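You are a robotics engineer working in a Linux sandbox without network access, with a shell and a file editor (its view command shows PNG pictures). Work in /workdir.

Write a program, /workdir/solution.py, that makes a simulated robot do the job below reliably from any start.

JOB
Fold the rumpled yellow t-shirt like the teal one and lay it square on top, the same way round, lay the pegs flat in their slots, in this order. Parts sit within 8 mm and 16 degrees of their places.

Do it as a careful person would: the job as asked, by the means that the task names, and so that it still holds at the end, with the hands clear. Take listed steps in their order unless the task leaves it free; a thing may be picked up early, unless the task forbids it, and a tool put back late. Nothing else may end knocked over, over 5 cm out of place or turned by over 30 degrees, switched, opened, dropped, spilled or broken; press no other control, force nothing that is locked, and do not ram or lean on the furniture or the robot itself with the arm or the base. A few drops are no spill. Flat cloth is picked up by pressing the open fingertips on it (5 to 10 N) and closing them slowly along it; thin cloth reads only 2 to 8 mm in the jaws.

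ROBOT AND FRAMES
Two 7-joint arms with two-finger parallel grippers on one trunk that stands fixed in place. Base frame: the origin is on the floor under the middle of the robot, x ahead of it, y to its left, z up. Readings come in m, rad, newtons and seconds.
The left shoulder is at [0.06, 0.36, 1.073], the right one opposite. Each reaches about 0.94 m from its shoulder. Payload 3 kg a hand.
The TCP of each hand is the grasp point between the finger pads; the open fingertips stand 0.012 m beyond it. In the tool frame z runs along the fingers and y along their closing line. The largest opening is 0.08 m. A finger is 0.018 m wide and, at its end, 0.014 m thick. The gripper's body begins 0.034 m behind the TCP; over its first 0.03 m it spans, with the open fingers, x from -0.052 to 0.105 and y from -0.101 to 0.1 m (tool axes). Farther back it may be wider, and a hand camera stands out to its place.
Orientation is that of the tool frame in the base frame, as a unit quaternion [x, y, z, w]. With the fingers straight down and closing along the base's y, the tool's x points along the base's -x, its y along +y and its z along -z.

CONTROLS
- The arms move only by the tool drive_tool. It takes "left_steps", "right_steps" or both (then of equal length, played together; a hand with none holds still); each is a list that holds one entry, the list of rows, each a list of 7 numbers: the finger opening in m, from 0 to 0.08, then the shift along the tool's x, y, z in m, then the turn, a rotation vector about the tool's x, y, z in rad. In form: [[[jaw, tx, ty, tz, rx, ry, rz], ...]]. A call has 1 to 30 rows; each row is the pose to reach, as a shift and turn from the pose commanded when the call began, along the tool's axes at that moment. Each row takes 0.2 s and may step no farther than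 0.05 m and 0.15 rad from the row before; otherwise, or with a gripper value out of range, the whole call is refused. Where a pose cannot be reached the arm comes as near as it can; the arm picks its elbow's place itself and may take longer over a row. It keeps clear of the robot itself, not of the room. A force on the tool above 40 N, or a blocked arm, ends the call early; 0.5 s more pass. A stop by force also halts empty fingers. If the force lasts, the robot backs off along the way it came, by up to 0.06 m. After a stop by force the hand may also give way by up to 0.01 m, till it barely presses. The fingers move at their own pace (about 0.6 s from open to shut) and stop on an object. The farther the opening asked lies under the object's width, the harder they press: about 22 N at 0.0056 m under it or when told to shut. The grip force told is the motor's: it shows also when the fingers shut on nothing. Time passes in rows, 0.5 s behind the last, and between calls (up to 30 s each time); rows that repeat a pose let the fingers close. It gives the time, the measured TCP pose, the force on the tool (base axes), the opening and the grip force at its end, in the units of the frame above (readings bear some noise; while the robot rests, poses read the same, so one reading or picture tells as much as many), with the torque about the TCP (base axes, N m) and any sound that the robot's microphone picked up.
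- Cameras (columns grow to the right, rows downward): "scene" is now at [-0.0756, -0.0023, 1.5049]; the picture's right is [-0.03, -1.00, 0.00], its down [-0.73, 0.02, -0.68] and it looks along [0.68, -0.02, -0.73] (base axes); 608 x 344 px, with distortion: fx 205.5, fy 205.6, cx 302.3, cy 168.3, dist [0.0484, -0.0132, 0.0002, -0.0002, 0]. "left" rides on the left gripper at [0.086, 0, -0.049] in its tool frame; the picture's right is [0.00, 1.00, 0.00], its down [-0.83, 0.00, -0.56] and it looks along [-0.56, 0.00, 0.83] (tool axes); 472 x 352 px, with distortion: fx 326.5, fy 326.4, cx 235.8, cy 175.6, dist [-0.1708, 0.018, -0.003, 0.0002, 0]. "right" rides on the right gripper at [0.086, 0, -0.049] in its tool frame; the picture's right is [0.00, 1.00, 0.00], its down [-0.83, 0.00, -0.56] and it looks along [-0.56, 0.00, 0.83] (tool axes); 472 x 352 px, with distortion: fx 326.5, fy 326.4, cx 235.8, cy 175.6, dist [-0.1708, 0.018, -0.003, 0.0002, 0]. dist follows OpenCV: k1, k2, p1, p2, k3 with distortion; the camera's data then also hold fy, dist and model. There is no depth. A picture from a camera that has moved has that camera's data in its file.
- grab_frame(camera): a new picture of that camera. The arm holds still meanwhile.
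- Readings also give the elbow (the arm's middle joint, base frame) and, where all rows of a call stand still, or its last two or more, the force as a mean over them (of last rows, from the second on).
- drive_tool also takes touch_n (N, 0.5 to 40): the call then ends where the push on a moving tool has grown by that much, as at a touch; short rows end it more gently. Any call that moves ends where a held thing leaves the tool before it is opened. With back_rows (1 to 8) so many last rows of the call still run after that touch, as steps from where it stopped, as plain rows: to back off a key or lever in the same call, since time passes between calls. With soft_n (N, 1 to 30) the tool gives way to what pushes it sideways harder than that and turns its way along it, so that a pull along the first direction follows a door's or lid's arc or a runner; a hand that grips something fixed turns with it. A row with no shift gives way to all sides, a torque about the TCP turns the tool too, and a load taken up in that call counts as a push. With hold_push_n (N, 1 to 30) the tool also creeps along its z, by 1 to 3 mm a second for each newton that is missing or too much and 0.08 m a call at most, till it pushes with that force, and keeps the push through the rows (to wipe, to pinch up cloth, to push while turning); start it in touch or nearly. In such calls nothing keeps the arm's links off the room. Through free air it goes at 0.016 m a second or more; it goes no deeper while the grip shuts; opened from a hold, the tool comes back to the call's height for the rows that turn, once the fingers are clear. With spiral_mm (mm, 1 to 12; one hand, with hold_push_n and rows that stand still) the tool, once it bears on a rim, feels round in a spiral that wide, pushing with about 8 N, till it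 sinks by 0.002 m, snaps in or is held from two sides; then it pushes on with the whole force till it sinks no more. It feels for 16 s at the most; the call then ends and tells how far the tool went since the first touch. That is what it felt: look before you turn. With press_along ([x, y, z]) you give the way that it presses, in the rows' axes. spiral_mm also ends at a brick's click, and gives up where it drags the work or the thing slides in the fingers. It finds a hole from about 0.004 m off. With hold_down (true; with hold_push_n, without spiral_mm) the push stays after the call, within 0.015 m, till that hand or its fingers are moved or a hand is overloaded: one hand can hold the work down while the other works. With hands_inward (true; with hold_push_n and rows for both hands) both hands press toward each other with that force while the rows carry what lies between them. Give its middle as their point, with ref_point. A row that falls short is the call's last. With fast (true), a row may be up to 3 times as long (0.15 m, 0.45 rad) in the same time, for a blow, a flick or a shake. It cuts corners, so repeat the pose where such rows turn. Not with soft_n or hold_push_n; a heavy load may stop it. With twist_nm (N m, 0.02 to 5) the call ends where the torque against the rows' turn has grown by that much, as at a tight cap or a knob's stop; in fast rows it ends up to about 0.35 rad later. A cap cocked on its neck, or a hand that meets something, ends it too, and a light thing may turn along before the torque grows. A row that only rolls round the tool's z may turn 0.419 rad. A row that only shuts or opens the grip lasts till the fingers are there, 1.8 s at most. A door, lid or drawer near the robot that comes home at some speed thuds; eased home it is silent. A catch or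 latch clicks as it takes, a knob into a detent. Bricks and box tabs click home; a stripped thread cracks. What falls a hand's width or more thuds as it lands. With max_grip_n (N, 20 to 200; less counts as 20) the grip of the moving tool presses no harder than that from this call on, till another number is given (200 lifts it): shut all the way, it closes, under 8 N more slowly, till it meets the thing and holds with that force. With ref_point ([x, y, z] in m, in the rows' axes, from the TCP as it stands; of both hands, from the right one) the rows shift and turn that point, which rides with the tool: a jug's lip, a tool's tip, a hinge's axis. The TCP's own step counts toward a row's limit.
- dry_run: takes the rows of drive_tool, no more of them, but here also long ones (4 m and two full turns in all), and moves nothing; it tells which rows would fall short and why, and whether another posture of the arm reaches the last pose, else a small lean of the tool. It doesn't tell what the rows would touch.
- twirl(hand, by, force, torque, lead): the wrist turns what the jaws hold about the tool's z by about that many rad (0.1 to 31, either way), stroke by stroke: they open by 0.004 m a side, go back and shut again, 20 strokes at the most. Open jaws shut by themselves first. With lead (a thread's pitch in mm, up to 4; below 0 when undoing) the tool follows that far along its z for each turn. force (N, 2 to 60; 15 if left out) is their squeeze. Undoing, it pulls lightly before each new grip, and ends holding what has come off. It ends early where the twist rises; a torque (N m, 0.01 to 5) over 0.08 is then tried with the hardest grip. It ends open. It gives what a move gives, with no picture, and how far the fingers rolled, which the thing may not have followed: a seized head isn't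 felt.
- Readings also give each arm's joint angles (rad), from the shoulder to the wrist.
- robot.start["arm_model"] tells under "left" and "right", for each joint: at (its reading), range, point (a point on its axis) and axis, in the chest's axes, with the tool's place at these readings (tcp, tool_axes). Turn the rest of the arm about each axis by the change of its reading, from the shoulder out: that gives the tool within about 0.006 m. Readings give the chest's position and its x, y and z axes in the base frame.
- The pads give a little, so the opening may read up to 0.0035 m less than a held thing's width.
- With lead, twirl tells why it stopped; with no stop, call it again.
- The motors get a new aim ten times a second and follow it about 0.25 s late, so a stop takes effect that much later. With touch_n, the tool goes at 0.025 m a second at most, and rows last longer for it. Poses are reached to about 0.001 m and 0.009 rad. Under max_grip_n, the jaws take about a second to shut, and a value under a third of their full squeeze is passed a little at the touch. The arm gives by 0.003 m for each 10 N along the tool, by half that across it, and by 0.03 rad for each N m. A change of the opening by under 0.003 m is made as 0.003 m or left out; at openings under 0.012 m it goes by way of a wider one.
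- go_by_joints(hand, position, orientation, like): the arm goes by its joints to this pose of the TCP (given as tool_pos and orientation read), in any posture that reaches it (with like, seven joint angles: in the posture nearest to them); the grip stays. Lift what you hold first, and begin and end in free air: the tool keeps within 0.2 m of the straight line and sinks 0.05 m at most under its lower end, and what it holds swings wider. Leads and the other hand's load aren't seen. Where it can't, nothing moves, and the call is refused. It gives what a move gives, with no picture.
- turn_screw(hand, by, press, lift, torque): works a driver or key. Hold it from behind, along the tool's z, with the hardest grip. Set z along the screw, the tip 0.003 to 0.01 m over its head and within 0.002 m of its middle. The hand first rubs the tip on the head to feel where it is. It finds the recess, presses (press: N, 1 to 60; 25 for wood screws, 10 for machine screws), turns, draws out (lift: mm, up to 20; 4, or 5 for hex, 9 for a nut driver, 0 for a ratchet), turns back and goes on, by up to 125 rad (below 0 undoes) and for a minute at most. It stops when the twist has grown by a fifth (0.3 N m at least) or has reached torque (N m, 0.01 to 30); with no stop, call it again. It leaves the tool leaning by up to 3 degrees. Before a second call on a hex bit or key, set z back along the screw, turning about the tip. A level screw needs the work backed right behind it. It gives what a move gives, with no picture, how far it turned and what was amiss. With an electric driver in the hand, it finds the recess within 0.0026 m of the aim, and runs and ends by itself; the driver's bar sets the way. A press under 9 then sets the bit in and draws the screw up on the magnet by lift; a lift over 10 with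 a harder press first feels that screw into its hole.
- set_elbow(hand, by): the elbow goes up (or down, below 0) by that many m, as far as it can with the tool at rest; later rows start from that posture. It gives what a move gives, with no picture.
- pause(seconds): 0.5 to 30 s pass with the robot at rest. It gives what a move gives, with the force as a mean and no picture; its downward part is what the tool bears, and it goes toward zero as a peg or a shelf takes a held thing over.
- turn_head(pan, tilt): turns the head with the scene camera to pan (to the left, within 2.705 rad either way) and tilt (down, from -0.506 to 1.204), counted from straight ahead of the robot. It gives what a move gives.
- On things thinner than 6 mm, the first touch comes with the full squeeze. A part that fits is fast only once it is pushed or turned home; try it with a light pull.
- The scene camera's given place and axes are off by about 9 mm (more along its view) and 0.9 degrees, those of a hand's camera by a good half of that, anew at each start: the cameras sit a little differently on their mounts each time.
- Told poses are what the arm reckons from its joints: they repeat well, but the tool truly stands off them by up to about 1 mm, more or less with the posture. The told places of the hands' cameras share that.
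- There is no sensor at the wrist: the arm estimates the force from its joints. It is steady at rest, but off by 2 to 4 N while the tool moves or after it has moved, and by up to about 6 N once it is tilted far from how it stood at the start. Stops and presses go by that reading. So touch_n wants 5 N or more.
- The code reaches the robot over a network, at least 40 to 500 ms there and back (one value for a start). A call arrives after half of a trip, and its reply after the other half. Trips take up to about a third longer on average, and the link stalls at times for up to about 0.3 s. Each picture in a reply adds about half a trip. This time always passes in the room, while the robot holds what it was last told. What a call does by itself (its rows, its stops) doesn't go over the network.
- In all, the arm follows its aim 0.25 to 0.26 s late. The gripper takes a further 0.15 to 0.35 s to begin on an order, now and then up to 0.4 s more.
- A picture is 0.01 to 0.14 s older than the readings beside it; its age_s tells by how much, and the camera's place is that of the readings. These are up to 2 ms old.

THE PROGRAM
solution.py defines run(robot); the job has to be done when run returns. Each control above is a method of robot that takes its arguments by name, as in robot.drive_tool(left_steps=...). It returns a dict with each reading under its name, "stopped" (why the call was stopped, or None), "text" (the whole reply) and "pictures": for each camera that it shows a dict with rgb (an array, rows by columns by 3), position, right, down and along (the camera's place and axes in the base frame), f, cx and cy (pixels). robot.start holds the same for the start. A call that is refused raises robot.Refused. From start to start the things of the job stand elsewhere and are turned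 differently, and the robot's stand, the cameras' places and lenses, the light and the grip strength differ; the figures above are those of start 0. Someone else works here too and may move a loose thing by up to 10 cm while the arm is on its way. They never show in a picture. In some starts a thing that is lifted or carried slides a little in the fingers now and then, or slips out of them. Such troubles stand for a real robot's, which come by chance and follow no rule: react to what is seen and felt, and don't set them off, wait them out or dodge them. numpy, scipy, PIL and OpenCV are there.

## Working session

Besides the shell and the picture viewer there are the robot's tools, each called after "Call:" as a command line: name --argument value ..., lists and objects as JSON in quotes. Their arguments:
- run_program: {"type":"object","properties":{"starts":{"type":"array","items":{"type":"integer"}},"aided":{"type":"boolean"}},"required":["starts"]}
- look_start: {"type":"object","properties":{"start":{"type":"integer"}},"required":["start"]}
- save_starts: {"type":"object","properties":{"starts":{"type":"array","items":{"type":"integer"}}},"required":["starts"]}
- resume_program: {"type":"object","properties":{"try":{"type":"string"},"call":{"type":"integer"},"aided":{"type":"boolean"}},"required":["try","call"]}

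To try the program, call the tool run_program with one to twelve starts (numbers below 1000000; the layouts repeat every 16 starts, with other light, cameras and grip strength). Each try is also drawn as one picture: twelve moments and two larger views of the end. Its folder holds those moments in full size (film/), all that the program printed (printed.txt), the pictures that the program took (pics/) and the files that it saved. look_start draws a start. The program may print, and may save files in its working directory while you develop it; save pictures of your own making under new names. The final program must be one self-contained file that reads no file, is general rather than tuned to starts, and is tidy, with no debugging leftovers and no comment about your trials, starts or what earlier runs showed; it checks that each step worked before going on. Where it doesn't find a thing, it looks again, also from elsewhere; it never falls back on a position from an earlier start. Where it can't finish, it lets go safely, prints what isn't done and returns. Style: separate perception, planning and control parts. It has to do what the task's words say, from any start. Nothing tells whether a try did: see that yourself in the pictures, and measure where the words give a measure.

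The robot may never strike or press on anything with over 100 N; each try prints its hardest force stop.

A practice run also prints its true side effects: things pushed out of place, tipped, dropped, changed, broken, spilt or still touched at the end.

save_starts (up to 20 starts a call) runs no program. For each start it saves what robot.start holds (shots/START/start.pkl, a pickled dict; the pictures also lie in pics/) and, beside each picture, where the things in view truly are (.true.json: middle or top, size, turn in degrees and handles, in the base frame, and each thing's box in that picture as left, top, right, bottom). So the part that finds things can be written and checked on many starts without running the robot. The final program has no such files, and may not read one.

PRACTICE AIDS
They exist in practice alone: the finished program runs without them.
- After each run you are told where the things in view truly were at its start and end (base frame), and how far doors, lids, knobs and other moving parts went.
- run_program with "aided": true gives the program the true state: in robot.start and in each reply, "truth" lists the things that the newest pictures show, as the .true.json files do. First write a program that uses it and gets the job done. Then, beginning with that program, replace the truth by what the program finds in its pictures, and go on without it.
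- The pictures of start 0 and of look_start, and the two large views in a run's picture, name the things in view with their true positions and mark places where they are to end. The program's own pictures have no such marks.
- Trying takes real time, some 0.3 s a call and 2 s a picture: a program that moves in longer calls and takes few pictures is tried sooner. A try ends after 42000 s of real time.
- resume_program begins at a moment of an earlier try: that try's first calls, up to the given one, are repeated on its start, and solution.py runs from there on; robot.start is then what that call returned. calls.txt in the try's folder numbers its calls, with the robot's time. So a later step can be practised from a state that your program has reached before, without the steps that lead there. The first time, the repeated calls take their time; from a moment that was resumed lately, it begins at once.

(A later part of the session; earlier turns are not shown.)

```bash
cd /workdir && cat src/1_head.py src/3_planning.py
```

```text
"""Fold the yellow t-shirt onto the teal one, then lay the pegs in their slots.

The shirt is spread by its sleeves, folded in half, taken up along the line of
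one side fold and laid on the pile so that both sides fold under. That needs
both hands, so the pile's board is slid within their reach and back again.

Lengths are in metres and angles in degrees, in the base frame.
"""
from collections import namedtuple
from contextlib import suppress
from itertools import product

import cv2
import numpy as np
from scipy.integrate import cumulative_trapezoid
from scipy.ndimage import binary_fill_holes, map_coordinates
from scipy.optimize import least_squares
from scipy.spatial.transform import Rotation

# The robot.
HANDS = ("left", "right")
SHOULDER = {"left": np.array([0.06, 0.36, 1.073]), "right": np.array([0.06, -0.36, 1.073])}
WRIST_BACK, WRIST_ASIDE, ARM_REACH = 0.207, 0.088, 0.70
CAMERA_PLACE, CAMERA_AXIS = np.array([0.086, 0.0, -0.049]), np.array([-0.56, 0.0, 0.83])
TIP_LENGTH, FINGER_WIDTH, FINGER_THICKNESS, WIDE = 0.012, 0.018, 0.014, 0.08
EMPTY, BOTH_HALVES = 0.0008, 0.0045

# The table, and the heights and sizes (length, width) of the things on it.
TABLE_Z, TABLE_EDGE_X = 0.74, 0.55
CLOTH_Z, BOARD_Z, PILE_Z = 0.745, 0.746, 0.788
MAT_Z, SLOT_Z, HOLDER_Z = 0.746, 0.754, 0.761
SHIRT_SIZE, COLLAR_WIDTH = (0.425, 0.32), 0.11
BOARD_SIZE = (0.28, 0.23)
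HOLDER_SIZE, SLOT_SIZE = (0.094, 0.176), (0.077, 0.0235)
SLOTS, SLOT_PITCH = 5, 0.034
PEG_LENGTH, PEG_HEIGHT = 0.074, 0.016


class Trouble(Exception):
    """A step did not work."""


def unit(angle):
    return np.array([np.cos(np.radians(angle)), np.sin(np.radians(angle))])


def heading(vector):
    return np.degrees(np.arctan2(vector[1], vector[0]))


def wrap(angle, period=360):
    return (angle + period / 2) % period - period / 2


def distance(a, b):
    return np.linalg.norm(np.asarray(a) - b, axis=-1)


class Spot(namedtuple("Spot", "xy yaw")):
    """A place on the table with a direction ahead."""

    def axes(self):
        return np.array([unit(self.yaw), unit(self.yaw + 90)])

    def at(self, ahead, left=0.0):
        return self.xy + np.array([ahead, left]) @ self.axes()

    def local(self, xy):
        return (xy - self.xy) @ self.axes().T
# ------------------------------------------------------------------ planning

SIDES = {"left": 1, "right": -1}
SLEEVE_BITE = 0.021
FOLD_LINE, FOLD_SPAN, HALF_X = 0.207, 0.28, 0.668
HOLD_LINE, HOLD_MARGIN, HOLD_SPAN = 0.095, 0.018, 0.152
LEFT_DROP, LEFT_SLACK = 0.010, 0.008
WORK_SPOT = Spot(np.array([0.71, -0.215]), -6.0)
PEG_GRIP, PEG_OPENING, NUDGE = 0.008, 0.032, 0.035
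LEFT_LEAN, RIGHT_LEAN = 12, 4
PUSH_LEVER = 0.006


class Pose(namedtuple("Pose", "place axes")):
    """A hand's grasp point and its axes."""

    def shifted(self, x, y, z):
        return Pose(self.place + [x, y, z], self.axes)

    def raised(self, height):
        return self.shifted(0, 0, height)

    def withdrawn(self, length):
        return Pose(self.place - length * self.axes[:, 2], self.axes)

    def leant(self, towards, angle, pivot):
        """Turned about a level axis through the pivot, so that the fingers point more towards a yaw."""
        turn = Rotation.from_rotvec(np.append(unit(towards - 90), 0) * angle, degrees=True).as_matrix()
        return Pose(pivot + turn @ (self.place - pivot), turn @ self.axes)


def pose_at(xy, z, yaw=0.0, lean=0.0, roll=0.0):
    """A hand that points down, with its camera on the side away from yaw.

    Its fingers lean ahead, towards yaw, and roll to the right of that.
    """
    turn = Rotation.from_euler("ZXY", [yaw, -roll, 180 - lean], degrees=True)
    return Pose(np.array([*xy, z]), turn.as_matrix())


def tips_at(xy, z, yaw, lean):
    """A hand whose fingertips come down to the height z."""
    lower_edge = FINGER_WIDTH / 2 * abs(np.sin(np.radians(lean)))
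    return pose_at(xy, z + lower_edge, yaw, lean).withdrawn(TIP_LENGTH)


def aimed_at(xy, z, yaw, lean, away):
    """A hand whose camera looks at a point from this far away."""
    target = pose_at(xy, z, yaw, lean)
    return Pose(target.place - target.axes @ (CAMERA_AXIS * away + CAMERA_PLACE), target.axes)


def stretch(hand, pose):
    """How far the arm must reach from its shoulder to its wrist."""
    wrist = pose.withdrawn(WRIST_BACK).place - SHOULDER[hand]
    along = wrist @ pose.axes[:, 2]
    return np.hypot(along, np.sqrt(max(wrist @ wrist - along ** 2, 0)) - WRIST_ASIDE)


def within_reach(hand, pose):
    """The pose, leant away from the shoulder as little as the arm's length allows."""
    outwards = heading(pose.place - SHOULDER[hand])
    leans = np.arange(0, 46, 2)
    options = [pose.leant(outwards, lean, pose.place) for lean in leans]
    return options[np.argmin(np.maximum([stretch(hand, option) for option in options], ARM_REACH) + 0.0004 * leans)]


def both_hands(line, z, span, left, right, drop=0.0):
    """Both hands on a line that points from the right hand to the left one.

    left and right give each hand's yaw from that line, its lean and its roll;
    the left hand is lower by drop.
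    """
    return {hand: within_reach(hand, pose_at(line.at(SIDES[hand] * span / 2), z - lower, line.yaw + yaw, *tilt))
            for hand, (yaw, *tilt), lower in (("left", left, drop), ("right", right, 0))}


def rows_between(start, goal, step, turn=0.13):
    """The number of rows that a move needs."""
    angle = Rotation.from_matrix(start.axes.T @ goal.axes).magnitude()
    return int(max(distance(start.place, goal.place) / step, angle / turn, 0.01) - 0.001) + 1


def between(start, goal, share):
    turn = Rotation.from_matrix(start.axes.T @ goal.axes).as_rotvec() * share
    return Pose(start.place + (goal.place - start.place) * share,
                start.axes @ Rotation.from_rotvec(turn).as_matrix())


def in_small_steps(start, path, step):
    """A path of poses for one or both hands, filled in so that each step fits in one row."""
    rows = []
    for goal in path:
        count = max(rows_between(start[hand], goal[hand], step) for hand in goal)
        rows += [{hand: between(start[hand], goal[hand], k / count) for hand in goal}
                 for k in range(1, count + 1)]
        start = goal
    return rows


REST = {"left": pose_at((0.68, 0.27), 1.02, 0, -15), "right": pose_at((0.62, -0.45), 1.08, 0, -15)}
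MAT_VIEWS = [REST["left"], pose_at((0.66, 0.20), 1.10, 0, -10), pose_at((0.70, 0.32), 1.10, 0, -10)]
HEAP_VIEWS = [pose_at((0.63, -0.04), 1.04, -15, -10), pose_at((0.60, 0.02), 1.12, -20, -10)]
OPEN_VIEWS = [pose_at((0.54, -0.02), 1.12, 0, -10), pose_at((0.58, -0.05), 1.14, 0, -12)]
HALF_VIEWS = [pose_at((0.60, 0.05), 1.08, 0, -15), pose_at((0.62, 0.01), 1.04, 0, -18)]
PILE_VIEWS = [pose_at((0.56, -0.12), 1.10, -8, -12), pose_at((0.56, -0.08), 1.14, -15, -8)]
HOME_VIEWS = [REST["right"], pose_at((0.64, -0.40), 1.14, 0, -15), pose_at((0.66, -0.50), 1.12, 0, -12)]


def calibration_views(mat_xy):
    return [aimed_at(mat_xy, MAT_Z, 0, -15, 0.36), aimed_at(mat_xy, MAT_Z, -45, 10, 0.15),
            aimed_at(mat_xy, MAT_Z, 45, 10, 0.15), aimed_at(mat_xy - [0, 0.12], MAT_Z, 45, 10, 0.36)]


def sleeve_grips(sleeves):
    grips = {}
    for hand, tip in sleeves.items():
        xy = tip.at(SLEEVE_BITE)
        grips[hand] = within_reach(hand, tips_at(xy, TABLE_Z, heading(xy - SHOULDER[hand][:2]), 18))
    return grips


def spreading_path(grips):
    """Lift the shirt clear by its sleeves, open it and draw it face up over the table's edge."""
    path = [{hand: grip.shifted(-0.04, 0.03 * SIDES[hand], 0.095) for hand, grip in grips.items()}]
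    for x, z, span, toe, lean in [(0.58, 1.15, 0.36, 25, 15), (0.48, 1.12, 0.43, 25, 10),
                                  (0.50, 0.98, 0.43, 25, 10), (0.66, 0.86, 0.43, 15, 10),
                                  (0.87, 0.80, 0.42, 5, 25)]:
        line = Spot(np.array([x, -0.06]), 90)
        path.append(both_hands(line, z, span, (-90 - toe, lean), (-90 + toe, lean)))
    return path


def halving_grips(hem):
    """A pinch near each side of the shirt, half way up."""
    return both_hands(Spot(hem.at(FOLD_LINE), hem.yaw + 90), TABLE_Z + 0.015, FOLD_SPAN, (0, 0), (0, 0))


def halving_paths(hem):
    """Lift the shirt so that it hangs in half and give it a quarter turn; then lay it front up."""
    def stage(xy, z, yaw, left, right):
        return both_hands(Spot(np.array(xy), yaw), z, FOLD_SPAN - 0.003, (0, *left), (0, *right))

    lift = [stage(hem.at(FOLD_LINE - 0.02), 0.90, hem.yaw + 90, (0, 0), (0, 0)),
            stage((0.70, -0.05), 1.08, 90, (0, 0), (0, 0)),
            stage((0.675, -0.05), 1.08, 45, (0, 0), (10, 0)),
            stage((HALF_X, -0.07), 1.04, 0, (10, 15), (18, 15))]
    lay = [stage((HALF_X, -0.075), 0.96, 0, (10, 20), (15, 20)),
           stage((HALF_X, 0.04), 0.84, 0, (10, 15), (15, 25)),
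           stage((HALF_X, 0.15), 0.775, 0, (10, 10), (15, 25))]
    return lift, lay


def holding_grips(fold, lift=0.0):
    """Two pinches through both halves, along the line of the far side fold."""
    line = Spot(fold.edge.at(HOLD_MARGIN + HOLD_SPAN / 2, HOLD_LINE), fold.edge.yaw + 180)
    return both_hands(line, TABLE_Z + 0.019 + lift, HOLD_SPAN, (180, 8), (0, 8))


def piling_paths(fold, pile):
    """Carry the hanging shirt over the pile; then lower it, first to the right and back again.

    Going right lays the free side face down along the pile's left edge, and
    coming back turns the front over it, while the held side folds under.
    """
    def stage(xy, z, yaw, roll, drop=LEFT_DROP):
        return both_hands(Spot(np.array(xy), yaw), z, HOLD_SPAN, (180, LEFT_LEAN, roll), (0, RIGHT_LEAN), drop)

    def over(left, height, roll, turn=0):
        ahead = HOLD_MARGIN + HOLD_SPAN / 2 - fold.length / 2
        skew = np.degrees(LEFT_SLACK / HOLD_SPAN) * roll / 50
        return stage(pile.at(ahead, left + LEFT_SLACK / 2), PILE_Z + height, pile.yaw + 180 - turn - skew, roll)

    carry = [holding_grips(fold._replace(edge=Spot(fold.edge.at(0, -0.03), fold.edge.yaw)), 0.16),
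             stage((0.72, 0.05), 1.13, 100, 0, 0), stage((0.71, -0.01), 1.17, 135, 25, 0),
             over(0.15, 0.372, 50, 25)]
    out = [over(0.0875, 0.287, 55, 8), over(0.0275, 0.227, 50), over(-0.1325, 0.177, 45),
           over(-0.0925, 0.182, 45)]
    back = [over(-0.0325, 0.162, 45), over(0.0275, 0.117, 45), over(0.062, 0.067, 40), over(0.073, 0.036, 40)]
    return carry, out, back


def board_course(start, goal, side):
    """The spots that the board passes, and its bend at each, when pushed to its left (side 1) or right.

    The fingers slide along its edge, so it only moves square to that edge and
    has to be steered like a cart.
    """
    share, shift = np.linspace(0, 1, 21), goal.xy - start.xy

    def course(swing):
        yaws = start.yaw + wrap(goal.yaw - start.yaw, 180) * share + swing * np.sin(np.pi * share)
        return yaws, cumulative_trapezoid(unit(yaws + 90 * side).T, share, axis=0, initial=0)

    yaws, way = min(map(course, np.arange(-45, 45, 0.25)),
                    key=lambda option: abs(wrap(heading(option[1][-1]) - heading(shift))))
    length = np.linalg.norm(shift) / np.linalg.norm(way[-1])
    bends = np.gradient(np.radians(yaws), share * length)
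    return [(Spot(start.xy + length * xy, yaw), bend) for xy, yaw, bend in zip(way, yaws, bends)]


def pushing_paths(start, goal, side):
    """How the open right hand comes to the board's long edge, pushes it to the goal, and leaves."""
    def behind(spot, bend, gap=0.0):
        edge = Spot(spot.xy, spot.yaw + 90 * side)
        wanted = np.clip(-PUSH_LEVER * bend, -0.07, 0.07)
        options = [tips_at(edge.at(-(BOARD_SIZE[1] + FINGER_WIDTH) / 2 - gap, wanted + side * nearer),
                           TABLE_Z + 0.0015, edge.yaw - 180 * side, -8 if side > 0 else -28)
                   for nearer in np.arange(0, 0.1, 0.002)]
        return next((pose for pose in options if stretch("right", pose) < ARM_REACH + 0.008), options[-1])

    def above(stage, *steps):
        return [within_reach("right", behind(*stage, gap).raised(height)) for gap, height in steps]

    course = board_course(start, goal, side)
    come = above(course[0], (-0.06, 0.16), (0.018, 0.075), (0.018, 0.015))
    push = [behind(*course[0], 0.016)] + [behind(*stage) for stage in course]
    return come, push, above(course[-1], (0.015, 0.005), (0.03, 0.15))


def peg_lean(holder):
    """The least lean of the left hand at which it reaches all slots."""
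    for lean in (10, 13, 16, 19):
        if all(stretch("left", peg_pose(slot, SLOT_Z, lean)) < ARM_REACH + 0.005 for slot in slot_spots(holder)):
            return lean
    raise Trouble("the peg holder is out of reach")


def peg_pose(spot, floor, lean):
    """The left hand round a peg that lies on this floor."""
    return tips_at(spot.xy, floor + PEG_GRIP, spot.yaw, lean)


def seating_path(slot, held, lean):
    """Dip the peg's near end into the slot, draw it against the near wall and level it.

    held is where the peg's middle lies, ahead and left of the fingertips.
    """
    def stage(ahead, height, tilt):
        middle = Spot(slot.at(ahead), slot.yaw)
        pose = peg_pose(Spot(middle.at(*-held), slot.yaw), SLOT_Z + height, lean)
        return pose.leant(slot.yaw, tilt, np.append(middle.at(-PEG_LENGTH / 2), SLOT_Z + height))

    return [stage(0.005, 0.01, 8), stage(0.005, 0.002, 8), stage(-0.0011, 0.002, 8), stage(-0.001, 0.0008, 0)]


def spare_spot(survey):
    """A place on the mat that is far from the loose pegs."""
    places = [survey.holder.at(ahead, left) for ahead in (-0.12, -0.21) for left in (-0.06, 0, 0.06)]
    others = np.array([peg.spot.xy for peg in survey.loose])
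    return Spot(max(places, key=lambda xy: distance(others, xy).min()), survey.holder.yaw)


def things_around(peg, pegs, holder):
    """The rims of the holder and of the other pegs, ahead and left of this peg."""
    things = [(holder, HOLDER_SIZE)] + [other[:2] for other in pegs if other is not peg]
    return np.concatenate([peg.spot.local(spot.xy + rim(np.maximum(size, 0.008))[0] @ spot.axes())
                           for spot, size in things])


def free_grasp(peg, pegs, holder):
    """How far from a peg's middle both fingers come down clear of other things, or None."""
    if not is_single(peg):
        return None
    if peg.floor == SLOT_Z:
        return 0.0
    ahead, left = things_around(peg, pegs, holder).T
    beside = ahead[np.abs(left) < PEG_OPENING / 2 + FINGER_THICKNESS + 0.001]
    return next((offset for offset in (0.0, 0.008, -0.008, 0.015, -0.015, 0.021, -0.021)
                 if np.all(np.abs(beside - offset) > FINGER_WIDTH / 2 + 0.003)), None)


def nudging_path(peg, pegs, holder, lean):
    """Push a crowded peg out lengthwise with the shut fingers, the way with the most room."""
    things, (length, width) = things_around(peg, pegs, holder), peg.size

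    def room(way, side):
        points = np.array([[-way * (length / 2 + 0.018), side * width / 2],
                           [way * (length / 2 + NUDGE - 0.01), side * (width / 2 - 0.01)]])
        return min(distance(things[:, None], points).min(), peg.spot.at(way * NUDGE)[0] - TABLE_EDGE_X - 0.02)

    way, side = max(product((1, -1), repeat=2), key=lambda choice: room(*choice))
    start, end = (peg_pose(Spot(peg.spot.at(way * (t - length / 2), side * width / 2), peg.spot.yaw),
                           peg.floor, lean) for t in (-0.018, NUDGE - FINGER_WIDTH / 2))
    return start, end
```

```bash
cd /workdir && cat src/4_control.py src/5_job.py
```

```text
# ------------------------------------------------------------------- control

class Arms:
    """Drives the hands and their cameras; raises Trouble where a move does not arrive."""

    def __init__(self, robot):
        self.robot, self.readings = robot, dict(robot.start)
        self.jaws = dict.fromkeys(HANDS, WIDE)
        self.mounts = dict.fromkeys(HANDS, np.zeros(6))

    def pose(self, hand):
        turn = Rotation.from_quat(self.readings[hand + "_orientation"])
        return Pose(np.array(self.readings[hand + "_tool_pos"]), turn.as_matrix())

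    def opening(self, hand):
        return self.readings[hand + "_opening"]

    def play(self, rows, shares=None, **options):
        """One call; each row has a pose for each hand, and shares scale the openings row by row."""
        steps = {}
        for hand in rows[0]:
            now = self.pose(hand)
            steps[hand + "_steps"] = [[
                [self.jaws[hand] * share, *(now.axes.T @ (row[hand].place - now.place)),
                 *Rotation.from_matrix(now.axes.T @ row[hand].axes).as_rotvec()]
                for row, share in zip(rows, shares or [1] * len(rows))]]
        self.readings.update(self.robot.drive_tool(**steps, **options))

    def follow(self, path, step=0.045, **options):
        """Go through a list of poses by hand."""
        while path:
            rows = in_small_steps({hand: self.pose(hand) for hand in path[0]}, path, step)
            rows, path = rows[:23], rows[23:]
            self.play(rows, **options)
            if self.readings["stopped"]:
                raise Trouble(f"a move was stopped ({self.readings['stopped']})")
            for hand, goal in rows[-1].items():
                if distance(self.pose(hand).place, goal.place) > 0.02:
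                    raise Trouble(f"the {hand} hand did not arrive")

    def move(self, hand, *poses, **options):
        self.follow([{hand: pose} for pose in poses], **options)

    def feel(self, hand, *poses):
        """Go through the poses slowly; tells whether the hand came there without meeting anything."""
        self.play(in_small_steps({hand: self.pose(hand)}, [{hand: pose} for pose in poses], 0.005), touch_n=7)
        return distance(self.pose(hand).place, poses[-1].place) < 0.0025

    def grip(self, **openings):
        self.jaws.update(openings)
        self.play([{hand: self.pose(hand) for hand in openings}])

    def hover(self, grips, opening):
        self.jaws.update(dict.fromkeys(grips, opening))
        self.follow([{hand: grip.raised(0.06) for hand, grip in grips.items()}])

    def pinch(self, grips, least):
        """From a hover, press the open fingertips on the cloth and close them along it."""
        self.follow([{hand: grip.raised(height) for hand, grip in grips.items()} for height in (0.012, 0.003)])
        self.play([{hand: self.pose(hand) for hand in grips}] * 3, [1, 0.5, 0], hold_push_n=7)
        self.jaws.update(dict.fromkeys(grips, 0.0))
        return all(self.opening(hand) >= least for hand in grips)

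    def carry(self, path, step=0.045):
        """Follow a path with cloth in both hands."""
        self.follow(path, step)
        if min(map(self.opening, HANDS)) < EMPTY:
            raise Trouble("the shirt slipped out of a hand")

    def picture(self, hand, pose=None):
        self.move(hand, *[pose or self.pose(hand)] * 3)
        return self.robot.grab_frame(camera=hand)["pictures"][hand]

    def look(self, hand, pose=None):
        return View(self.picture(hand, pose), self.mounts[hand])

    def search(self, hand, poses, what, find, *hints):
        """Look from one pose after the other until find gives something."""
        for pose in poses:
            found = find(self.look(hand, within_reach(hand, pose)), *hints)
            if found is not None:
                return found
        raise Trouble(f"cannot see {what}")

    def rest(self, hand):
        """Bring an empty hand back from anywhere, with the arm in the posture it began in."""
        goal = REST[hand]
        self.readings.update(self.robot.go_by_joints(
            hand=hand, position=goal.place.tolist(), like=self.robot.start[hand + "_joint angles"],
            orientation=Rotation.from_matrix(goal.axes).as_quat().tolist()))

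    def let_go(self):
        """Lower whatever the hands hold over the table, open them and clear them away."""
        held = {hand: self.pose(hand) for hand in HANDS if self.jaws[hand] == 0}
        if held:
            inward = max(0, TABLE_EDGE_X + 0.1 - np.mean([pose.place[0] for pose in held.values()]))
            down = max(0, min(pose.place[2] for pose in held.values()) - PILE_Z - 0.05)
            with suppress(Trouble):
                self.follow([{hand: within_reach(hand, pose.shifted(inward, 0, z)) for hand, pose in held.items()}
                             for z in (0, -down)], 0.03)
            self.grip(**dict.fromkeys(held, 0.03))
        poses = {hand: self.pose(hand) for hand in HANDS}
        with suppress(Trouble):
            self.follow([{hand: pose.raised(max(0, 0.96 - pose.place[2])) for hand, pose in poses.items()}])
        self.grip(left=WIDE, right=WIDE)
        for hand in sorted(HANDS, key=lambda hand: poses[hand].place[0]):
            with suppress(self.robot.Refused):
                self.rest(hand)
# ----------------------------------------------------------------------- job

def calibrate(arms):
    """Find how the left camera really sits on its hand."""
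    arms.follow([REST])
    holder = arms.search("left", MAT_VIEWS, "the peg holder", find_holder)
    for back in (0.15, 0.12):
        mat_xy = holder.at(-back)
        mount = find_mount([arms.picture("left", pose) for pose in calibration_views(mat_xy)], mat_xy)
        if mount is not None:
            arms.mounts["left"] = mount
            return


def spread_shirt(arms):
    """Lay the shirt out face up, by its sleeves; returns its hem."""
    sleeves = arms.search("left", HEAP_VIEWS, "the sleeves", find_sleeves)
    grips = sleeve_grips(sleeves)
    arms.jaws.update(left=0.035, right=0.035)
    arms.follow([{hand: grip.shifted(-0.05, 0.02 * SIDES[hand], 0.16) for hand, grip in grips.items()}])
    if not all(corner_is_there(arms.look(hand), sleeves[hand]) for hand in HANDS):
        raise Trouble("the sleeves are not where they were")
    arms.hover(grips, 0.035)
    if not arms.pinch(grips, EMPTY):
        raise Trouble("a sleeve was missed")
    arms.carry(spreading_path(grips))
    arms.grip(left=0.04, right=0.04)
    arms.jaws["left"] = WIDE
    arms.follow([{hand: arms.pose(hand).shifted(-0.04, 0, 0.12) for hand in HANDS},
                 {"left": OPEN_VIEWS[0], "right": pose_at((0.60, -0.38), 1.0)}])
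    return arms.search("left", OPEN_VIEWS, "the shirt lying open", find_hem)


def halve_shirt(arms, hem):
    """Fold the open shirt in half, with its collar to the right."""
    grips = halving_grips(hem)
    arms.hover(grips, 0.04)
    if not arms.pinch(grips, EMPTY):
        raise Trouble("a side of the shirt was missed")
    lift, lay = halving_paths(hem)
    arms.carry(lift)
    arms.carry(lay, 0.03)
    arms.grip(left=0.03, right=0.03)
    arms.follow([{hand: arms.pose(hand).shifted(0, 0.015, 0.08) for hand in HANDS}])
    arms.jaws.update(left=WIDE, right=WIDE)
    arms.move("right", Pose(np.array([0.50, 0.0, 0.88]), arms.pose("right").axes),
              pose_at((0.55, -0.2), 1.0, 0, -15), REST["right"])
    return arms.search("left", HALF_VIEWS, "the shirt folded in half", find_half_fold)


def fold_in_half(arms):
    for tries_left in (2, 1, 0):
        try:
            return halve_shirt(arms, spread_shirt(arms))
        except Trouble:
            if not tries_left:
                raise
            arms.let_go()


def slide_board(arms, board, goal):
    """Push the board by its edge, with the pile on it."""
    come, push, leave = pushing_paths(board, goal, 1 if goal.xy[1] > board.xy[1] else -1)
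    arms.move("right", *come)
    arms.move("right", *push, step=0.016)
    arms.move("right", *leave)


def take_by_hold_line(arms):
    """Pinch the halved shirt through both halves; returns it as it lay."""
    for opening in (0.07, 0.08, 0.08):
        fold = arms.search("left", HALF_VIEWS, "the shirt folded in half", find_half_fold)
        grips = holding_grips(fold)
        arms.move("left", pose_at((0.70, 0.16), 0.95, -20))
        arms.follow([{"left": pose_at((0.74, 0.16), 0.92, -50), "right": pose_at((0.70, -0.12), 0.95, 45)}])
        arms.hover(grips, opening)
        if arms.pinch(grips, BOTH_HALVES):
            return fold
        arms.grip(left=opening, right=opening)
        arms.follow([holding_grips(fold, 0.1)])
        arms.move("right", pose_at((0.70, -0.2), 0.98, 45), REST["right"])
    raise Trouble("cannot pinch both halves of the shirt")


def lay_on_pile(arms):
    """Fold the sides of the halved shirt under while laying it on the teal one."""
    arms.move("right", pose_at((0.60, -0.48), 1.0))
    teal = arms.search("left", PILE_VIEWS, "the teal shirt", find_teal, WORK_SPOT.xy)
    fold = take_by_hold_line(arms)
    carry, out, back = piling_paths(fold, teal.spot)
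    arms.carry(carry)
    arms.carry(out, 0.035)
    arms.carry(back, 0.03)
    arms.grip(left=0.025, right=0.025)
    arms.follow([{"left": arms.pose("left").withdrawn(0.06), "right": arms.pose("right").shifted(0, 0.01, 0.06)}])
    arms.jaws.update(left=WIDE, right=WIDE)
    arms.move("left", pose_at((0.54, 0.10), 1.0))
    arms.move("right", pose_at((0.70, -0.25), 1.0, 100), pose_at((0.60, -0.48), 1.0, 45))
    return arms.search("left", PILE_VIEWS, "the folded shirt", find_folded_yellow, teal.spot.xy)


def fold_shirt(arms):
    fold_in_half(arms)
    home = arms.search("right", HOME_VIEWS, "the pile", find_board, Spot(np.array([0.75, -0.47]), 0.0))
    try:
        slide_board(arms, home, WORK_SPOT)
        lay_on_pile(arms)
    except Trouble:
        arms.let_go()
        raise
    finally:
        board = arms.search("left", PILE_VIEWS, "the pile", find_board, WORK_SPOT)
        arms.move("left", REST["left"])
        slide_board(arms, board, home)
        arms.search("right", HOME_VIEWS, "the pile", find_board, home)


def take_peg(arms, peg, holder, lean):
    """Pick up a peg, aiming anew from just above it."""
    arms.jaws["left"] = 0.06
    pegs = find_pegs(arms.look("left", peg_pose(peg.spot, peg.floor, lean).raised(0.06)), peg.spot.xy, 0.09, holder)
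    peg = next((other for other in pegs if distance(other.spot.xy, peg.spot.xy) < 0.015), None)
    offset = None if peg is None else free_grasp(peg, pegs, holder)
    if offset is None:
        raise Trouble("a peg is not free to take")
    grasp = peg_pose(Spot(peg.spot.at(offset), peg.spot.yaw), peg.floor, lean)
    arms.jaws["left"] = PEG_OPENING - 0.007 * (peg.floor == SLOT_Z)
    arms.move("left", grasp.raised(0.06), grasp.raised(0.04), grasp.raised(0.022))
    if not arms.feel("left", grasp):
        raise Trouble("the fingers met something beside a peg")
    arms.grip(left=0.0)
    if not 0.008 < arms.opening("left") < 0.023:
        raise Trouble("a peg was missed")
    arms.move("left", grasp.raised(0.035))
    if arms.opening("left") < 0.008:
        raise Trouble("a peg slipped")


def seat_peg(arms, holder, number, lean):
    """Lay the held peg in a slot; where it does not lie flat there, it is held again and False returned."""
    slot = slot_spots(holder)[number]
    above = peg_pose(slot, HOLDER_Z + 0.005, lean)
    arms.move("left", peg_pose(Spot(slot.at(-0.09), slot.yaw), HOLDER_Z + 0.021, lean), above.raised(0.016))
    if not arms.feel("left", above):
        return False
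    view = arms.look("left")
    tips = Spot(arms.pose("left").withdrawn(-TIP_LENGTH).place[:2], slot.yaw)
    peg, holder = find_held_peg(view, tips, HOLDER_Z + 0.005), find_holder(view, holder)
    if peg is None or holder is None:
        return False
    slot = slot_spots(holder)[number]
    over, *dip = seating_path(slot, tips.local(peg), lean)
    arms.move("left", over)
    if not arms.feel("left", *dip):
        return False
    seat, opening = dip[-1], arms.opening("left") + 0.007
    arms.grip(left=opening)
    arms.move("left", seat.raised(0.02))
    arms.jaws["left"] = WIDE
    views = [arms.look("left", seat.shifted(0, aside, 0.06)) for aside in (0.035, -0.035)]
    if abs(spring_height(views, holder, slot)) < 0.002:
        return True
    arms.jaws["left"] = opening + 0.003
    again = peg_pose(Spot(slot.at(0, -0.001), slot.yaw), SLOT_Z + 0.002, lean)
    arms.move("left", again.raised(0.06), again.raised(0.06), again.raised(0.02))
    arms.feel("left", again)
    arms.grip(left=0.0)
    return False


def move_peg(arms, peg, survey):
    """Bring a peg to the first empty slot; one that lies or lands askew goes back on the mat first."""
    lean = peg_lean(survey.holder)
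    take_peg(arms, peg, survey.holder, lean)
    if peg.floor < SLOT_Z and survey.empty and seat_peg(arms, survey.holder, survey.empty[0], lean):
        return
    spare = peg_pose(spare_spot(survey), MAT_Z + 0.001, lean)
    arms.move("left", arms.pose("left").raised(0.025), spare.raised(0.04))
    if arms.opening("left") > 0.008:
        arms.feel("left", spare)
    arms.grip(left=PEG_OPENING)
    arms.move("left", spare.raised(0.05))


def nudge_peg(arms, peg, survey):
    start, end = nudging_path(peg, survey.loose, survey.holder, 10)
    arms.jaws["left"] = 0.0
    arms.move("left", start.raised(0.08), start.raised(0.022))
    if arms.feel("left", start):
        arms.move("left", end, step=0.008)
    arms.move("left", arms.pose("left").raised(0.05))


def lay_pegs(arms):
    for _ in range(3 * SLOTS):
        arms.jaws["left"] = WIDE
        survey = arms.search("left", MAT_VIEWS, "the pegs and their holder", survey_pegs)
        if not survey.loose:
            return
        free = [peg for peg in survey.loose if free_grasp(peg, survey.loose, survey.holder) is not None]
        try:
            if free:
                move_peg(arms, free[0], survey)
            elif survey.loose[-1].floor < SLOT_Z:
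                nudge_peg(arms, survey.loose[-1], survey)
        except Trouble:
            arms.grip(left=arms.opening("left") + 0.008)
            arms.move("left", arms.pose("left").raised(0.05))
    raise Trouble("not all pegs lie in their slots")


def run(robot):
    arms = Arms(robot)
    for name, step in (("checking the camera", calibrate), ("folding the shirt", fold_shirt),
                       ("laying the pegs in their slots", lay_pegs)):
        try:
            step(arms)
        except (Trouble, robot.Refused) as trouble:
            print(f"Not done: {name}: {trouble}.")
            arms.let_go()
```

```bash
cd /workdir && cat src/2_perception.py
```

```text
# ---------------------------------------------------------------- perception

class View:
    """A picture with its camera; mount corrects the camera's told place and axes."""

    def __init__(self, picture, mount=np.zeros(6)):
        axes = Rotation.from_matrix([picture[k] for k in ("right", "down", "along")]).as_matrix()
        self.rgb = picture["rgb"]
        self.place = np.array(picture["position"]) + mount[:3] @ axes
        self.axes = Rotation.from_rotvec(mount[3:]).as_matrix() @ axes
        self.lens = np.array([[picture["f"], 0, picture["cx"]],
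                              [0, picture.get("fy", picture["f"]), picture["cy"]], [0, 0, 1.0]])
        self.dist = np.array(picture.get("dist", np.zeros(5)), float)

    def pixels(self, xy, z):
        """Where points show in the picture; far outside of it for those out of view."""
        seen = (np.insert(xy, 2, z, axis=-1) - self.place) @ self.axes.T
        x, y = np.moveaxis(seen[..., :2] / np.maximum(seen[..., 2:], 1e-3), -1, 0)
        k1, k2, p1, p2, k3 = self.dist
        r2 = x * x + y * y
        gain = 1 + r2 * (k1 + r2 * (k2 + r2 * k3))
        bent = np.stack([x * gain + 2 * p1 * x * y + p2 * (r2 + 2 * x * x),
                         y * gain + 2 * p2 * x * y + p1 * (r2 + 2 * y * y)], -1)
        return np.where(r2[..., None] < 1.6, bent * self.lens.diagonal()[:2] + self.lens[:2, 2], -99)

    def points(self, pixels, z):
        """Where the rays through these pixels come down to the height z."""
        flat = cv2.undistortPoints(np.reshape(pixels, (-1, 1, 2)), self.lens, self.dist)[:, 0]
        rays = np.insert(flat, 2, 1, axis=1) @ self.axes
        return self.place[:2] + rays[:, :2] * (z - self.place[2]) / rays[:, 2:]


class Chart:
    """A view redrawn to scale on the level plane at height z; rows run along x."""

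    def __init__(self, view, z, middle, radius, grain=0.001):
        self.grain, self.corner = grain, np.asarray(middle, float) - radius
        steps = np.arange(int(2 * radius / grain)) * grain
        self.xy = self.corner + np.stack(np.meshgrid(steps, steps, indexing="ij"), -1)
        pixels = view.pixels(self.xy, z).astype(np.float32)
        self.seen = np.all((pixels > 1) & (pixels < np.array(view.rgb.shape[1::-1]) - 2), -1)
        self.rgb = cv2.remap(view.rgb.astype(np.float32), pixels, None, cv2.INTER_LINEAR)
        red, green, blue = cv2.split(np.log(cv2.GaussianBlur(self.rgb, (0, 0), 1.0) + 6))
        self.redness, self.yellowness, self.green, self.blue = red - green, green - blue, green, blue

    def yellow(self):
        tinted = (self.yellowness > 0.33) & (self.redness > -0.03)
        return self.seen & tinted & (self.yellowness - self.redness > 0.24)

    def red(self):
        return self.seen & (self.redness > 0.55) & (self.redness - self.yellowness > 0.4)

    def teal(self, limit):
        return self.seen & (self.redness < limit)

    def sample(self, layer, xy):
        cells = np.moveaxis((xy - self.corner) / self.grain, -1, 0)
        return map_coordinates(layer.astype(np.float32), cells, order=1)

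    def disc(self, size):
        return cv2.getStructuringElement(cv2.MORPH_ELLIPSE, (int(size / self.grain) | 1,) * 2)

    def blobs(self, mask, least_area, thinnest):
        """The patches of a mask with their holes filled, the largest first."""
        mask = cv2.morphologyEx(binary_fill_holes(mask).astype(np.uint8), cv2.MORPH_OPEN,
                                self.disc(thinnest))
        _, labels, stats, _ = cv2.connectedComponentsWithStats(mask)
        areas = stats[1:, cv2.CC_STAT_AREA] * self.grain ** 2
        return [labels == k + 1 for k in np.argsort(-areas) if areas[k] >= least_area]

    def outline(self, blob):
        rings, _ = cv2.findContours(blob.astype(np.uint8), cv2.RETR_EXTERNAL, cv2.CHAIN_APPROX_NONE)
        return self.corner + max(rings, key=len)[:, 0, ::-1] * self.grain

    def tips(self, blob, radius, most):
        """The outline's corners, with the direction into the blob at each.

        At a corner the blob fills no more than the share most of a disc.
        """
        disc = self.disc(2 * radius).astype(np.float32)
        line = self.outline(blob)
        filled = self.sample(cv2.filter2D(blob.astype(np.float32), -1, disc / disc.sum()), line)
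        cells, tips = self.xy[blob], []
        for k in np.argsort(filled)[:np.sum(filled < most)]:
            around = line[k] + radius * np.array([unit(a) for a in range(0, 360, 45)])
            in_view = self.sample(self.seen, around).min() > 0.5
            if in_view and all(distance(line[k], tip.xy) > 1.5 * radius for tip in tips):
                inside = cells[distance(cells, line[k]) < 1.5 * radius].mean(0)
                tips.append(Spot(line[k], heading(inside - line[k])))
        return tips


def box_around(points, near_yaw=0.0):
    """The spot and size of the smallest rectangle round the points, turned nearest to near_yaw."""
    middle, _, turn = cv2.minAreaRect(points.astype(np.float32))
    spot = Spot(np.array(middle, float), near_yaw + wrap(turn - near_yaw, 90))
    return spot, np.ptp(spot.local(points), axis=0)


def rim(size, left=0.0):
    """Points along a rectangle's sides and the outward direction at each."""
    points, normals = [], []
    for normal in np.array([[1, 0], [-1, 0], [0, 1], [0, -1]]):
        along = np.abs(normal[::-1])
        half = along @ size / 2 - 0.002
        for t in np.linspace(-half, half, int(half / 0.001)):
            points.append(normal * np.array(size) / 2 + t * along + [0, left])
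            normals.append(normal)
    return np.array(points), np.array(normals, float)


def fit_edges(chart, layer, usable, points, normals, guess, reach, contrast):
    """Shift and turn a model's edges to where the layer falls off along their normals.

    Returns the spot and the share of the usable edges that show there.
    """
    usable, layer = usable.astype(np.float32), layer.astype(np.float32)
    lever = np.abs(points).max()

    def shown(spot, across):
        ends = [spot.xy + (points + side * across * normals) @ spot.axes() for side in (-1, 1)]
        weight = chart.sample(usable, ends[0]) * chart.sample(usable, ends[1])
        fall = chart.sample(layer, ends[0]) - chart.sample(layer, ends[1])
        return weight @ np.tanh(np.maximum(fall, 0) / contrast) / max(weight.sum(), len(points) / 8)

    best, step = guess, reach / 3
    while step > chart.grain / 8:
        moves = np.arange(-3, 4) * step if best is guess else np.arange(-1, 2) * step
        spots = [Spot(best.xy + [dx, dy], best.yaw + np.degrees(turn / lever))
                 for dx in moves for dy in moves for turn in moves]
        best = max(spots, key=lambda spot: shown(spot, max(step, 1.5 * chart.grain)))
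        step *= 0.7
    return best, shown(best, 2 * chart.grain)


def match_cork(charts, reach):
    """For each chart after the first: patches of cork in the first, and their places in it."""
    first, size, margin = charts[0], 10, int(reach / charts[0].grain)
    greys = [chart.rgb.mean(2) for chart in charts]
    greys = [grey - cv2.GaussianBlur(grey, (0, 0), 5) for grey in greys]
    grainy = cv2.blur(np.abs(greys[0]), (7, 7))
    cork = first.seen & (grainy > 0.4 * np.percentile(grainy[first.seen], 95))
    cork &= cv2.dilate((first.red() | first.teal(-0.05)).astype(np.uint8), first.disc(0.004)) == 0
    cells = range(size + margin, len(cork) - size - margin, 12)
    spots = [(i, j) for i in cells for j in cells
             if cork[i - size:i + size + 1, j - size:j + size + 1].mean() > 0.9]
    matches = []
    for grey in greys[1:]:
        pairs = []
        for i, j in spots:
            patch, area = (image[i - r:i + r + 1, j - r:j + r + 1]
                           for image, r in ((greys[0], size), (grey, size + margin)))
            score = cv2.matchTemplate(area, patch, cv2.TM_CCOEFF_NORMED)
            a, b = np.unravel_index(score.argmax(), score.shape)
            if score[a, b] > 0.7 and 0 < min(a, b) and max(a, b) < 2 * margin:
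                peak = [k + (s[2] - s[0]) / (4 * s[1] - 2 * s[0] - 2 * s[2] + 1e-9)
                        for k, s in ((a, score[a - 1:a + 2, b]), (b, score[a, b - 1:b + 2]))]
                pairs.append([first.xy[i, j], first.xy[i, j] + (np.array(peak) - margin) * first.grain])
        matches.append(np.reshape(pairs, (-1, 2, 2)))
    return matches


def find_mount(pictures, mat_xy):
    """The correction of a hand camera that makes its pictures of the cork mat agree, or None.

    Each picture also gets a small correction of its own, for the error of the arm.
    """
    spread = np.repeat([[0.003, 0.0055]] + [[0.0004, 0.0006]] * len(pictures), 3, axis=1)

    def corrected(values):
        mount, *own = values.reshape(spread.shape) * spread
        return [View(picture, mount + extra) for picture, extra in zip(pictures, own)]

    def misfit(values):
        views = corrected(values)
        gaps = [views[0].points(a, MAT_Z) - views[k].points(b, MAT_Z) for k, a, b in pairs]
        return np.r_[np.arcsinh(np.concatenate(gaps).ravel() / 0.0004), values]

    values = np.zeros(spread.size)
    for reach in (0.025, 0.004):
        told = corrected(values)
        matches = match_cork([Chart(view, MAT_Z, mat_xy, 0.21) for view in told], reach)
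        pairs = [(k, told[0].pixels(m[:, 0], MAT_Z), told[k].pixels(m[:, 1], MAT_Z))
                 for k, m in enumerate(matches, 1) if len(m) >= 10]
        if len(pairs) < 2:
            return None
        values = least_squares(misfit, values, max_nfev=15).x
    return values[:6] * spread[0] if np.median(np.abs(misfit(values))) < 1 else None


def yellow_blob(view, z=CLOTH_Z, middle=(0.76, -0.05), radius=0.38):
    """The chart of a view and the shirt in it, or None for the shirt."""
    chart = Chart(view, z, middle, radius)
    closed = cv2.morphologyEx(chart.yellow().astype(np.uint8), cv2.MORPH_CLOSE, chart.disc(0.003))
    blobs = chart.blobs(closed, 0.0005, 0.003)
    return chart, blobs[0] if blobs else None


def find_sleeves(view):
    """The corners of cloth that stick out farthest to the left and to the right."""
    chart, blob = yellow_blob(view)
    tips = [] if blob is None else sorted(chart.tips(blob, 0.015, 0.41), key=lambda tip: tip.xy[1])
    if len(tips) < 2 or distance(tips[0].xy, tips[-1].xy) < 0.17:
        return None
    return {"left": tips[-1], "right": tips[0]}


def corner_is_there(view, tip):
    """Whether a close view still shows this corner of cloth."""
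    chart, blob = yellow_blob(view, middle=tip.xy, radius=0.06)
    return blob is not None and any(distance(other.xy, tip.xy) < 0.028
                                    for other in chart.tips(blob, 0.012, 0.42))


def straight_edge(line, across, span):
    """The outline's outermost edge in the direction across, within span along it.

    Returns a spot on it that faces outwards, and how far the edge strays from straight.
    """
    frame = Spot(np.zeros(2), across)
    out, along = frame.local(line).T
    marks = [t for t in np.arange(*sorted(span), 0.005) if np.any(np.abs(along - t) < 0.003)]
    if len(marks) < 8:
        return frame, np.inf
    edge = np.array([out[np.abs(along - t) < 0.003].max() for t in marks])
    slope, offset = np.polyfit(marks, edge, 1)
    stray = np.percentile(np.abs(edge - np.polyval([slope, offset], marks)), 90)
    middle = np.mean(span)
    return Spot(frame.at(offset + slope * middle, middle), across - np.degrees(np.arctan(slope))), stray


def print_middle(chart, blob):
    """The middle of the blue part of the print on the shirt's front, or None."""
    hull = cv2.convexHull(cv2.findNonZero(blob.astype(np.uint8)))
    within = cv2.fillConvexPoly(np.zeros(blob.shape, np.uint8), hull, 1) > 0
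    blue = chart.blobs(within & (chart.yellowness < -0.1), 0.0004, 0.005)
    return chart.xy[blue[0]].mean(0) if blue else None


def find_hem(view):
    """The middle of the hem, facing the collar, if the shirt lies open and face up."""
    chart, blob = yellow_blob(view)
    if blob is None or print_middle(chart, blob) is None:
        return None
    line = chart.outline(blob)
    near = line[:, 0].min()
    sides = [straight_edge(line, 90, (-near - 0.04, -near - 0.18)),
             straight_edge(line, -90, (near + 0.04, near + 0.18))]
    (left, _), (right, _) = sides
    hem, stray = straight_edge(line, 180, (-left.xy[1] + 0.03, -right.xy[1] - 0.03))
    width = distance(left.xy, right.xy)
    square = all(abs(wrap(side.yaw - hem.yaw + 90, 180)) < 8 and off < 0.008 for side, off in sides)
    if not square or stray > 0.008 or abs(width - SHIRT_SIZE[1]) > 0.025:
        return None
    hem = Spot(hem.xy, wrap(hem.yaw + 180))
    return Spot(hem.at(0, hem.local((left.xy + right.xy) / 2)[1]), hem.yaw)


HalfFold = namedtuple("HalfFold", "edge length")


def find_half_fold(view):
    """The shirt folded in half with its collar to the right, or None.

    edge is the point of the fold in line with the neck, facing the collar, and
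    length runs from there to the collar's points.
    """
    chart, blob = yellow_blob(view)
    front = None if blob is None else print_middle(chart, blob)
    if front is None:
        return None
    fold, stray = straight_edge(chart.outline(blob), 90, (-front[0] - 0.11, -front[0] + 0.09))
    fold = Spot(fold.xy, fold.yaw - 180)
    tips = np.reshape([fold.local(tip.xy) for tip in chart.tips(blob, 0.012, 0.42)], (-1, 2))
    middle = fold.local(front)[1]
    collar = [min(tips, key=lambda tip: distance(tip, [0.225, middle + side * COLLAR_WIDTH / 2]),
                  default=np.zeros(2)) for side in (-1, 1)]
    length, neck = np.mean(collar, axis=0)
    if stray > 0.008 or abs(distance(*collar) - COLLAR_WIDTH) > 0.035 or not 0.2 < length < 0.255:
        return None
    return HalfFold(Spot(fold.at(0, (neck + middle) / 2), fold.yaw), length)


def find_board(view, guess):
    """The board under the pile, whichever shirt lies on top; guess is a spot near it."""
    chart = Chart(view, BOARD_Z, guess.xy, 0.33, 0.0015)
    cloth = chart.teal(-0.25) | chart.yellow()
    guesses = [guess]
    for blob in chart.blobs(cloth, 0.02, 0.01):
        top, _ = box_around(chart.xy[blob])
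        lift = (PILE_Z - BOARD_Z) / (view.place[2] - BOARD_Z)
        guesses.append(Spot(top.xy + (view.place[:2] - top.xy) * lift, top.yaw))
    covered = cv2.dilate((cloth | chart.red()).astype(np.uint8), chart.disc(0.003)) > 0
    fits = [fit_edges(chart, chart.blue, chart.seen & ~covered, *rim(BOARD_SIZE), spot, 0.024, 0.15)
            for spot in guesses]
    board, shown = max(fits, key=lambda fit: fit[1])
    return board if shown > 0.6 else None


Garment = namedtuple("Garment", "spot size outline")


def folded_shirt(line):
    """A folded shirt from its outline; it faces the end that the neck is cut out of."""
    box, size = box_around(line)
    if size[0] < size[1]:
        box = Spot(box.xy, box.yaw + 90)
    along = box.xy @ unit(box.yaw)
    left, _ = straight_edge(line, box.yaw + 90, (-along - 0.07, -along + 0.07))
    right, _ = straight_edge(line, box.yaw - 90, (along - 0.07, along + 0.07))
    axis = Spot((left.xy + right.xy) / 2, (left.yaw + right.yaw) / 2)
    ahead, aside = axis.local(line).T
    neck = ahead[np.abs(aside) < 0.02]
    back_to_front = neck.size and ahead.max() - neck.max() < neck.min() - ahead.min()
    spot = Spot(axis.at((ahead.max() + ahead.min()) / 2), wrap(axis.yaw + 180 * back_to_front))
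    return Garment(spot, np.array([np.ptp(ahead), distance(left.xy, right.xy)]), line)


def find_teal(view, middle):
    chart = Chart(view, PILE_Z - 0.01, middle, 0.25)
    blobs = chart.blobs(chart.teal(-0.15), 0.025, 0.004)
    return folded_shirt(chart.outline(blobs[0])) if blobs else None


def find_folded_yellow(view, middle):
    """The yellow shirt on the pile, if its front shows."""
    chart, blob = yellow_blob(view, PILE_Z + 0.015, middle, 0.25)
    if blob is None or print_middle(chart, blob) is None:
        return None
    return folded_shirt(chart.outline(blob))


def find_holder(view, guess=None):
    """The peg holder, facing along its slots; guess is where it was seen last."""
    reach = 0.003
    if guess is None:
        chart = Chart(view, HOLDER_Z, (0.78, 0.28), 0.3)
        for blob in chart.blobs(cv2.blur(chart.teal(0.0).astype(np.float32), (5, 5)) > 0.5, 0.008, 0.004):
            spot, size = box_around(chart.xy[blob])
            if size[0] > size[1]:
                spot, size = Spot(spot.xy, wrap(spot.yaw + 90, 180)), size[::-1]
            if np.abs(size - HOLDER_SIZE).max() < 0.025:
                guess, reach = spot, 0.009
    if guess is None:
        return None
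    chart = Chart(view, HOLDER_Z, guess.xy, 0.11, 0.0004)
    rims = [rim(SLOT_SIZE, left) for left in slot_offsets()]
    points, normals = (np.concatenate(part) for part in zip(*rims))
    pegs = cv2.dilate(chart.red().astype(np.uint8), chart.disc(0.002)) > 0
    holder, shown = fit_edges(chart, chart.green, chart.seen & ~pegs, points, -normals,
                              guess, reach, 0.5)
    within = chart.seen & ~pegs & np.all(2 * np.abs(holder.local(chart.xy)) < HOLDER_SIZE, axis=-1)
    return holder if shown > 0.12 and chart.teal(0.08)[within].sum() > 0.35 * within.sum() else None


def slot_offsets():
    return (np.arange(SLOTS) - (SLOTS - 1) / 2) * SLOT_PITCH


Peg = namedtuple("Peg", "spot size floor")


def find_pegs(view, middle, radius, holder):
    """The red patches in view, each with the height of what it lies on; pegs that touch make one."""
    chart = Chart(view, MAT_Z + PEG_HEIGHT / 2, middle, radius, max(0.0004, radius / 400))
    joined = cv2.morphologyEx(chart.red().astype(np.uint8), cv2.MORPH_CLOSE, chart.disc(0.003))
    grainy = np.abs(chart.blue - cv2.GaussianBlur(chart.blue, (0, 0), 0.003 / chart.grain))
    pegs = []
    for blob in chart.blobs(joined, 0.0003, 0.0015):
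        axis = np.linalg.eigh(np.cov(chart.xy[blob].T))[1][:, 1]
        frame = Spot(chart.xy[blob].mean(0), wrap(heading(axis), 180))
        near, far = (cv2.dilate(blob.astype(np.uint8), chart.disc(d)) > 0 for d in (0.012, 0.03))
        floor = MAT_Z if np.median(grainy[far & ~near]) > 0.025 else TABLE_Z
        if np.all(2 * np.abs(holder.local(frame.xy)) < HOLDER_SIZE):
            floor = SLOT_Z
        pixels = view.pixels(chart.outline(blob), MAT_Z + PEG_HEIGHT / 2)
        foot, top = (frame.local(view.points(pixels, floor + z)) for z in (0, PEG_HEIGHT))
        low, high = np.maximum(foot.min(0), top.min(0)), np.minimum(foot.max(0), top.max(0))
        pegs.append(Peg(Spot(frame.at(*(low + high) / 2), frame.yaw), high - low, floor))
    return pegs


def is_single(peg):
    return abs(peg.size[0] - PEG_LENGTH) < 0.012 and peg.size[1] < 0.03


def find_held_peg(view, grasp, foot_z):
    """Where the middle of the peg in the jaws is, told by the end nearer to the camera."""
    chart = Chart(view, foot_z, grasp.at(-0.03), 0.035, 0.00025)
    ahead, left = np.moveaxis(grasp.local(chart.xy), -1, 0)
    window = (np.abs(left) < 0.014) & (ahead < -0.012)
    blobs = chart.blobs(chart.red() & window, 0.00002, 0.001)
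    held = sum(blob for blob in blobs if ahead[blob].max() > -0.016)
    if not np.any(held):
        return None
    end = np.percentile(ahead[held > 0], 0.5)
    sides = np.percentile(left[(held > 0) & (ahead < end + 0.004)], [1, 99])
    return grasp.at(end + PEG_LENGTH / 2 - 0.001, sides.mean())


def spring_height(views, holder, slot):
    """How high the bright spring of the peg in a slot is above that of one lying flat, from two views."""
    z, dots, slants = SLOT_Z + PEG_HEIGHT, [], []
    for view in views:
        chart, seen = Chart(view, z, slot.xy, 0.014, 0.0004), find_holder(view, holder)
        if seen is None or chart.red().mean() < 0.1:
            return np.inf
        white = cv2.GaussianBlur(chart.rgb.min(2), (0, 0), 0.001 / chart.grain)
        by_peg = cv2.dilate(chart.red().astype(np.uint8), chart.disc(0.006)) > 0
        peak = np.unravel_index((white * by_peg * (chart.redness > -0.03)).argmax(), white.shape)
        dot = chart.xy[(white > 0.75 * white[peak]) & (distance(chart.xy, chart.xy[peak]) < 0.005)].mean(0)
        dots.append(dot - seen.at(*holder.local(slot.xy)))
        slants.append((dot - view.place[:2]) / (view.place[2] - z))
    apart = slants[0] - slants[1]
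    return (dots[0] - dots[1]) @ apart / (apart @ apart)


def slot_spots(holder):
    """The slots from left to right."""
    return [Spot(holder.at(0, left), holder.yaw) for left in slot_offsets()[::-1]]


Survey = namedtuple("Survey", "holder empty loose")


def survey_pegs(view):
    """The holder, the numbers of its empty slots and the loose pegs from left to right, or None."""
    holder = find_holder(view)
    if holder is None:
        return None
    loose, empty = [], set(range(SLOTS))
    for peg in find_pegs(view, holder.at(-0.1), 0.3, holder):
        gaps = np.abs([slot.local(peg.spot.xy) for slot in slot_spots(holder)])
        empty -= set(np.flatnonzero(np.all(gaps < [PEG_LENGTH, peg.size[1] / 2 + 0.011], axis=1))
                     if peg.floor == SLOT_Z else [])
        if not np.all(gaps < [0.012, 0.006], axis=1).any() or abs(wrap(peg.spot.yaw - holder.yaw, 180)) > 12:
            loose.append(peg)
    if empty and not loose:
        return None
    return Survey(holder, sorted(empty), sorted(loose, key=lambda peg: (-peg.floor, -peg.spot.xy[1])))
```

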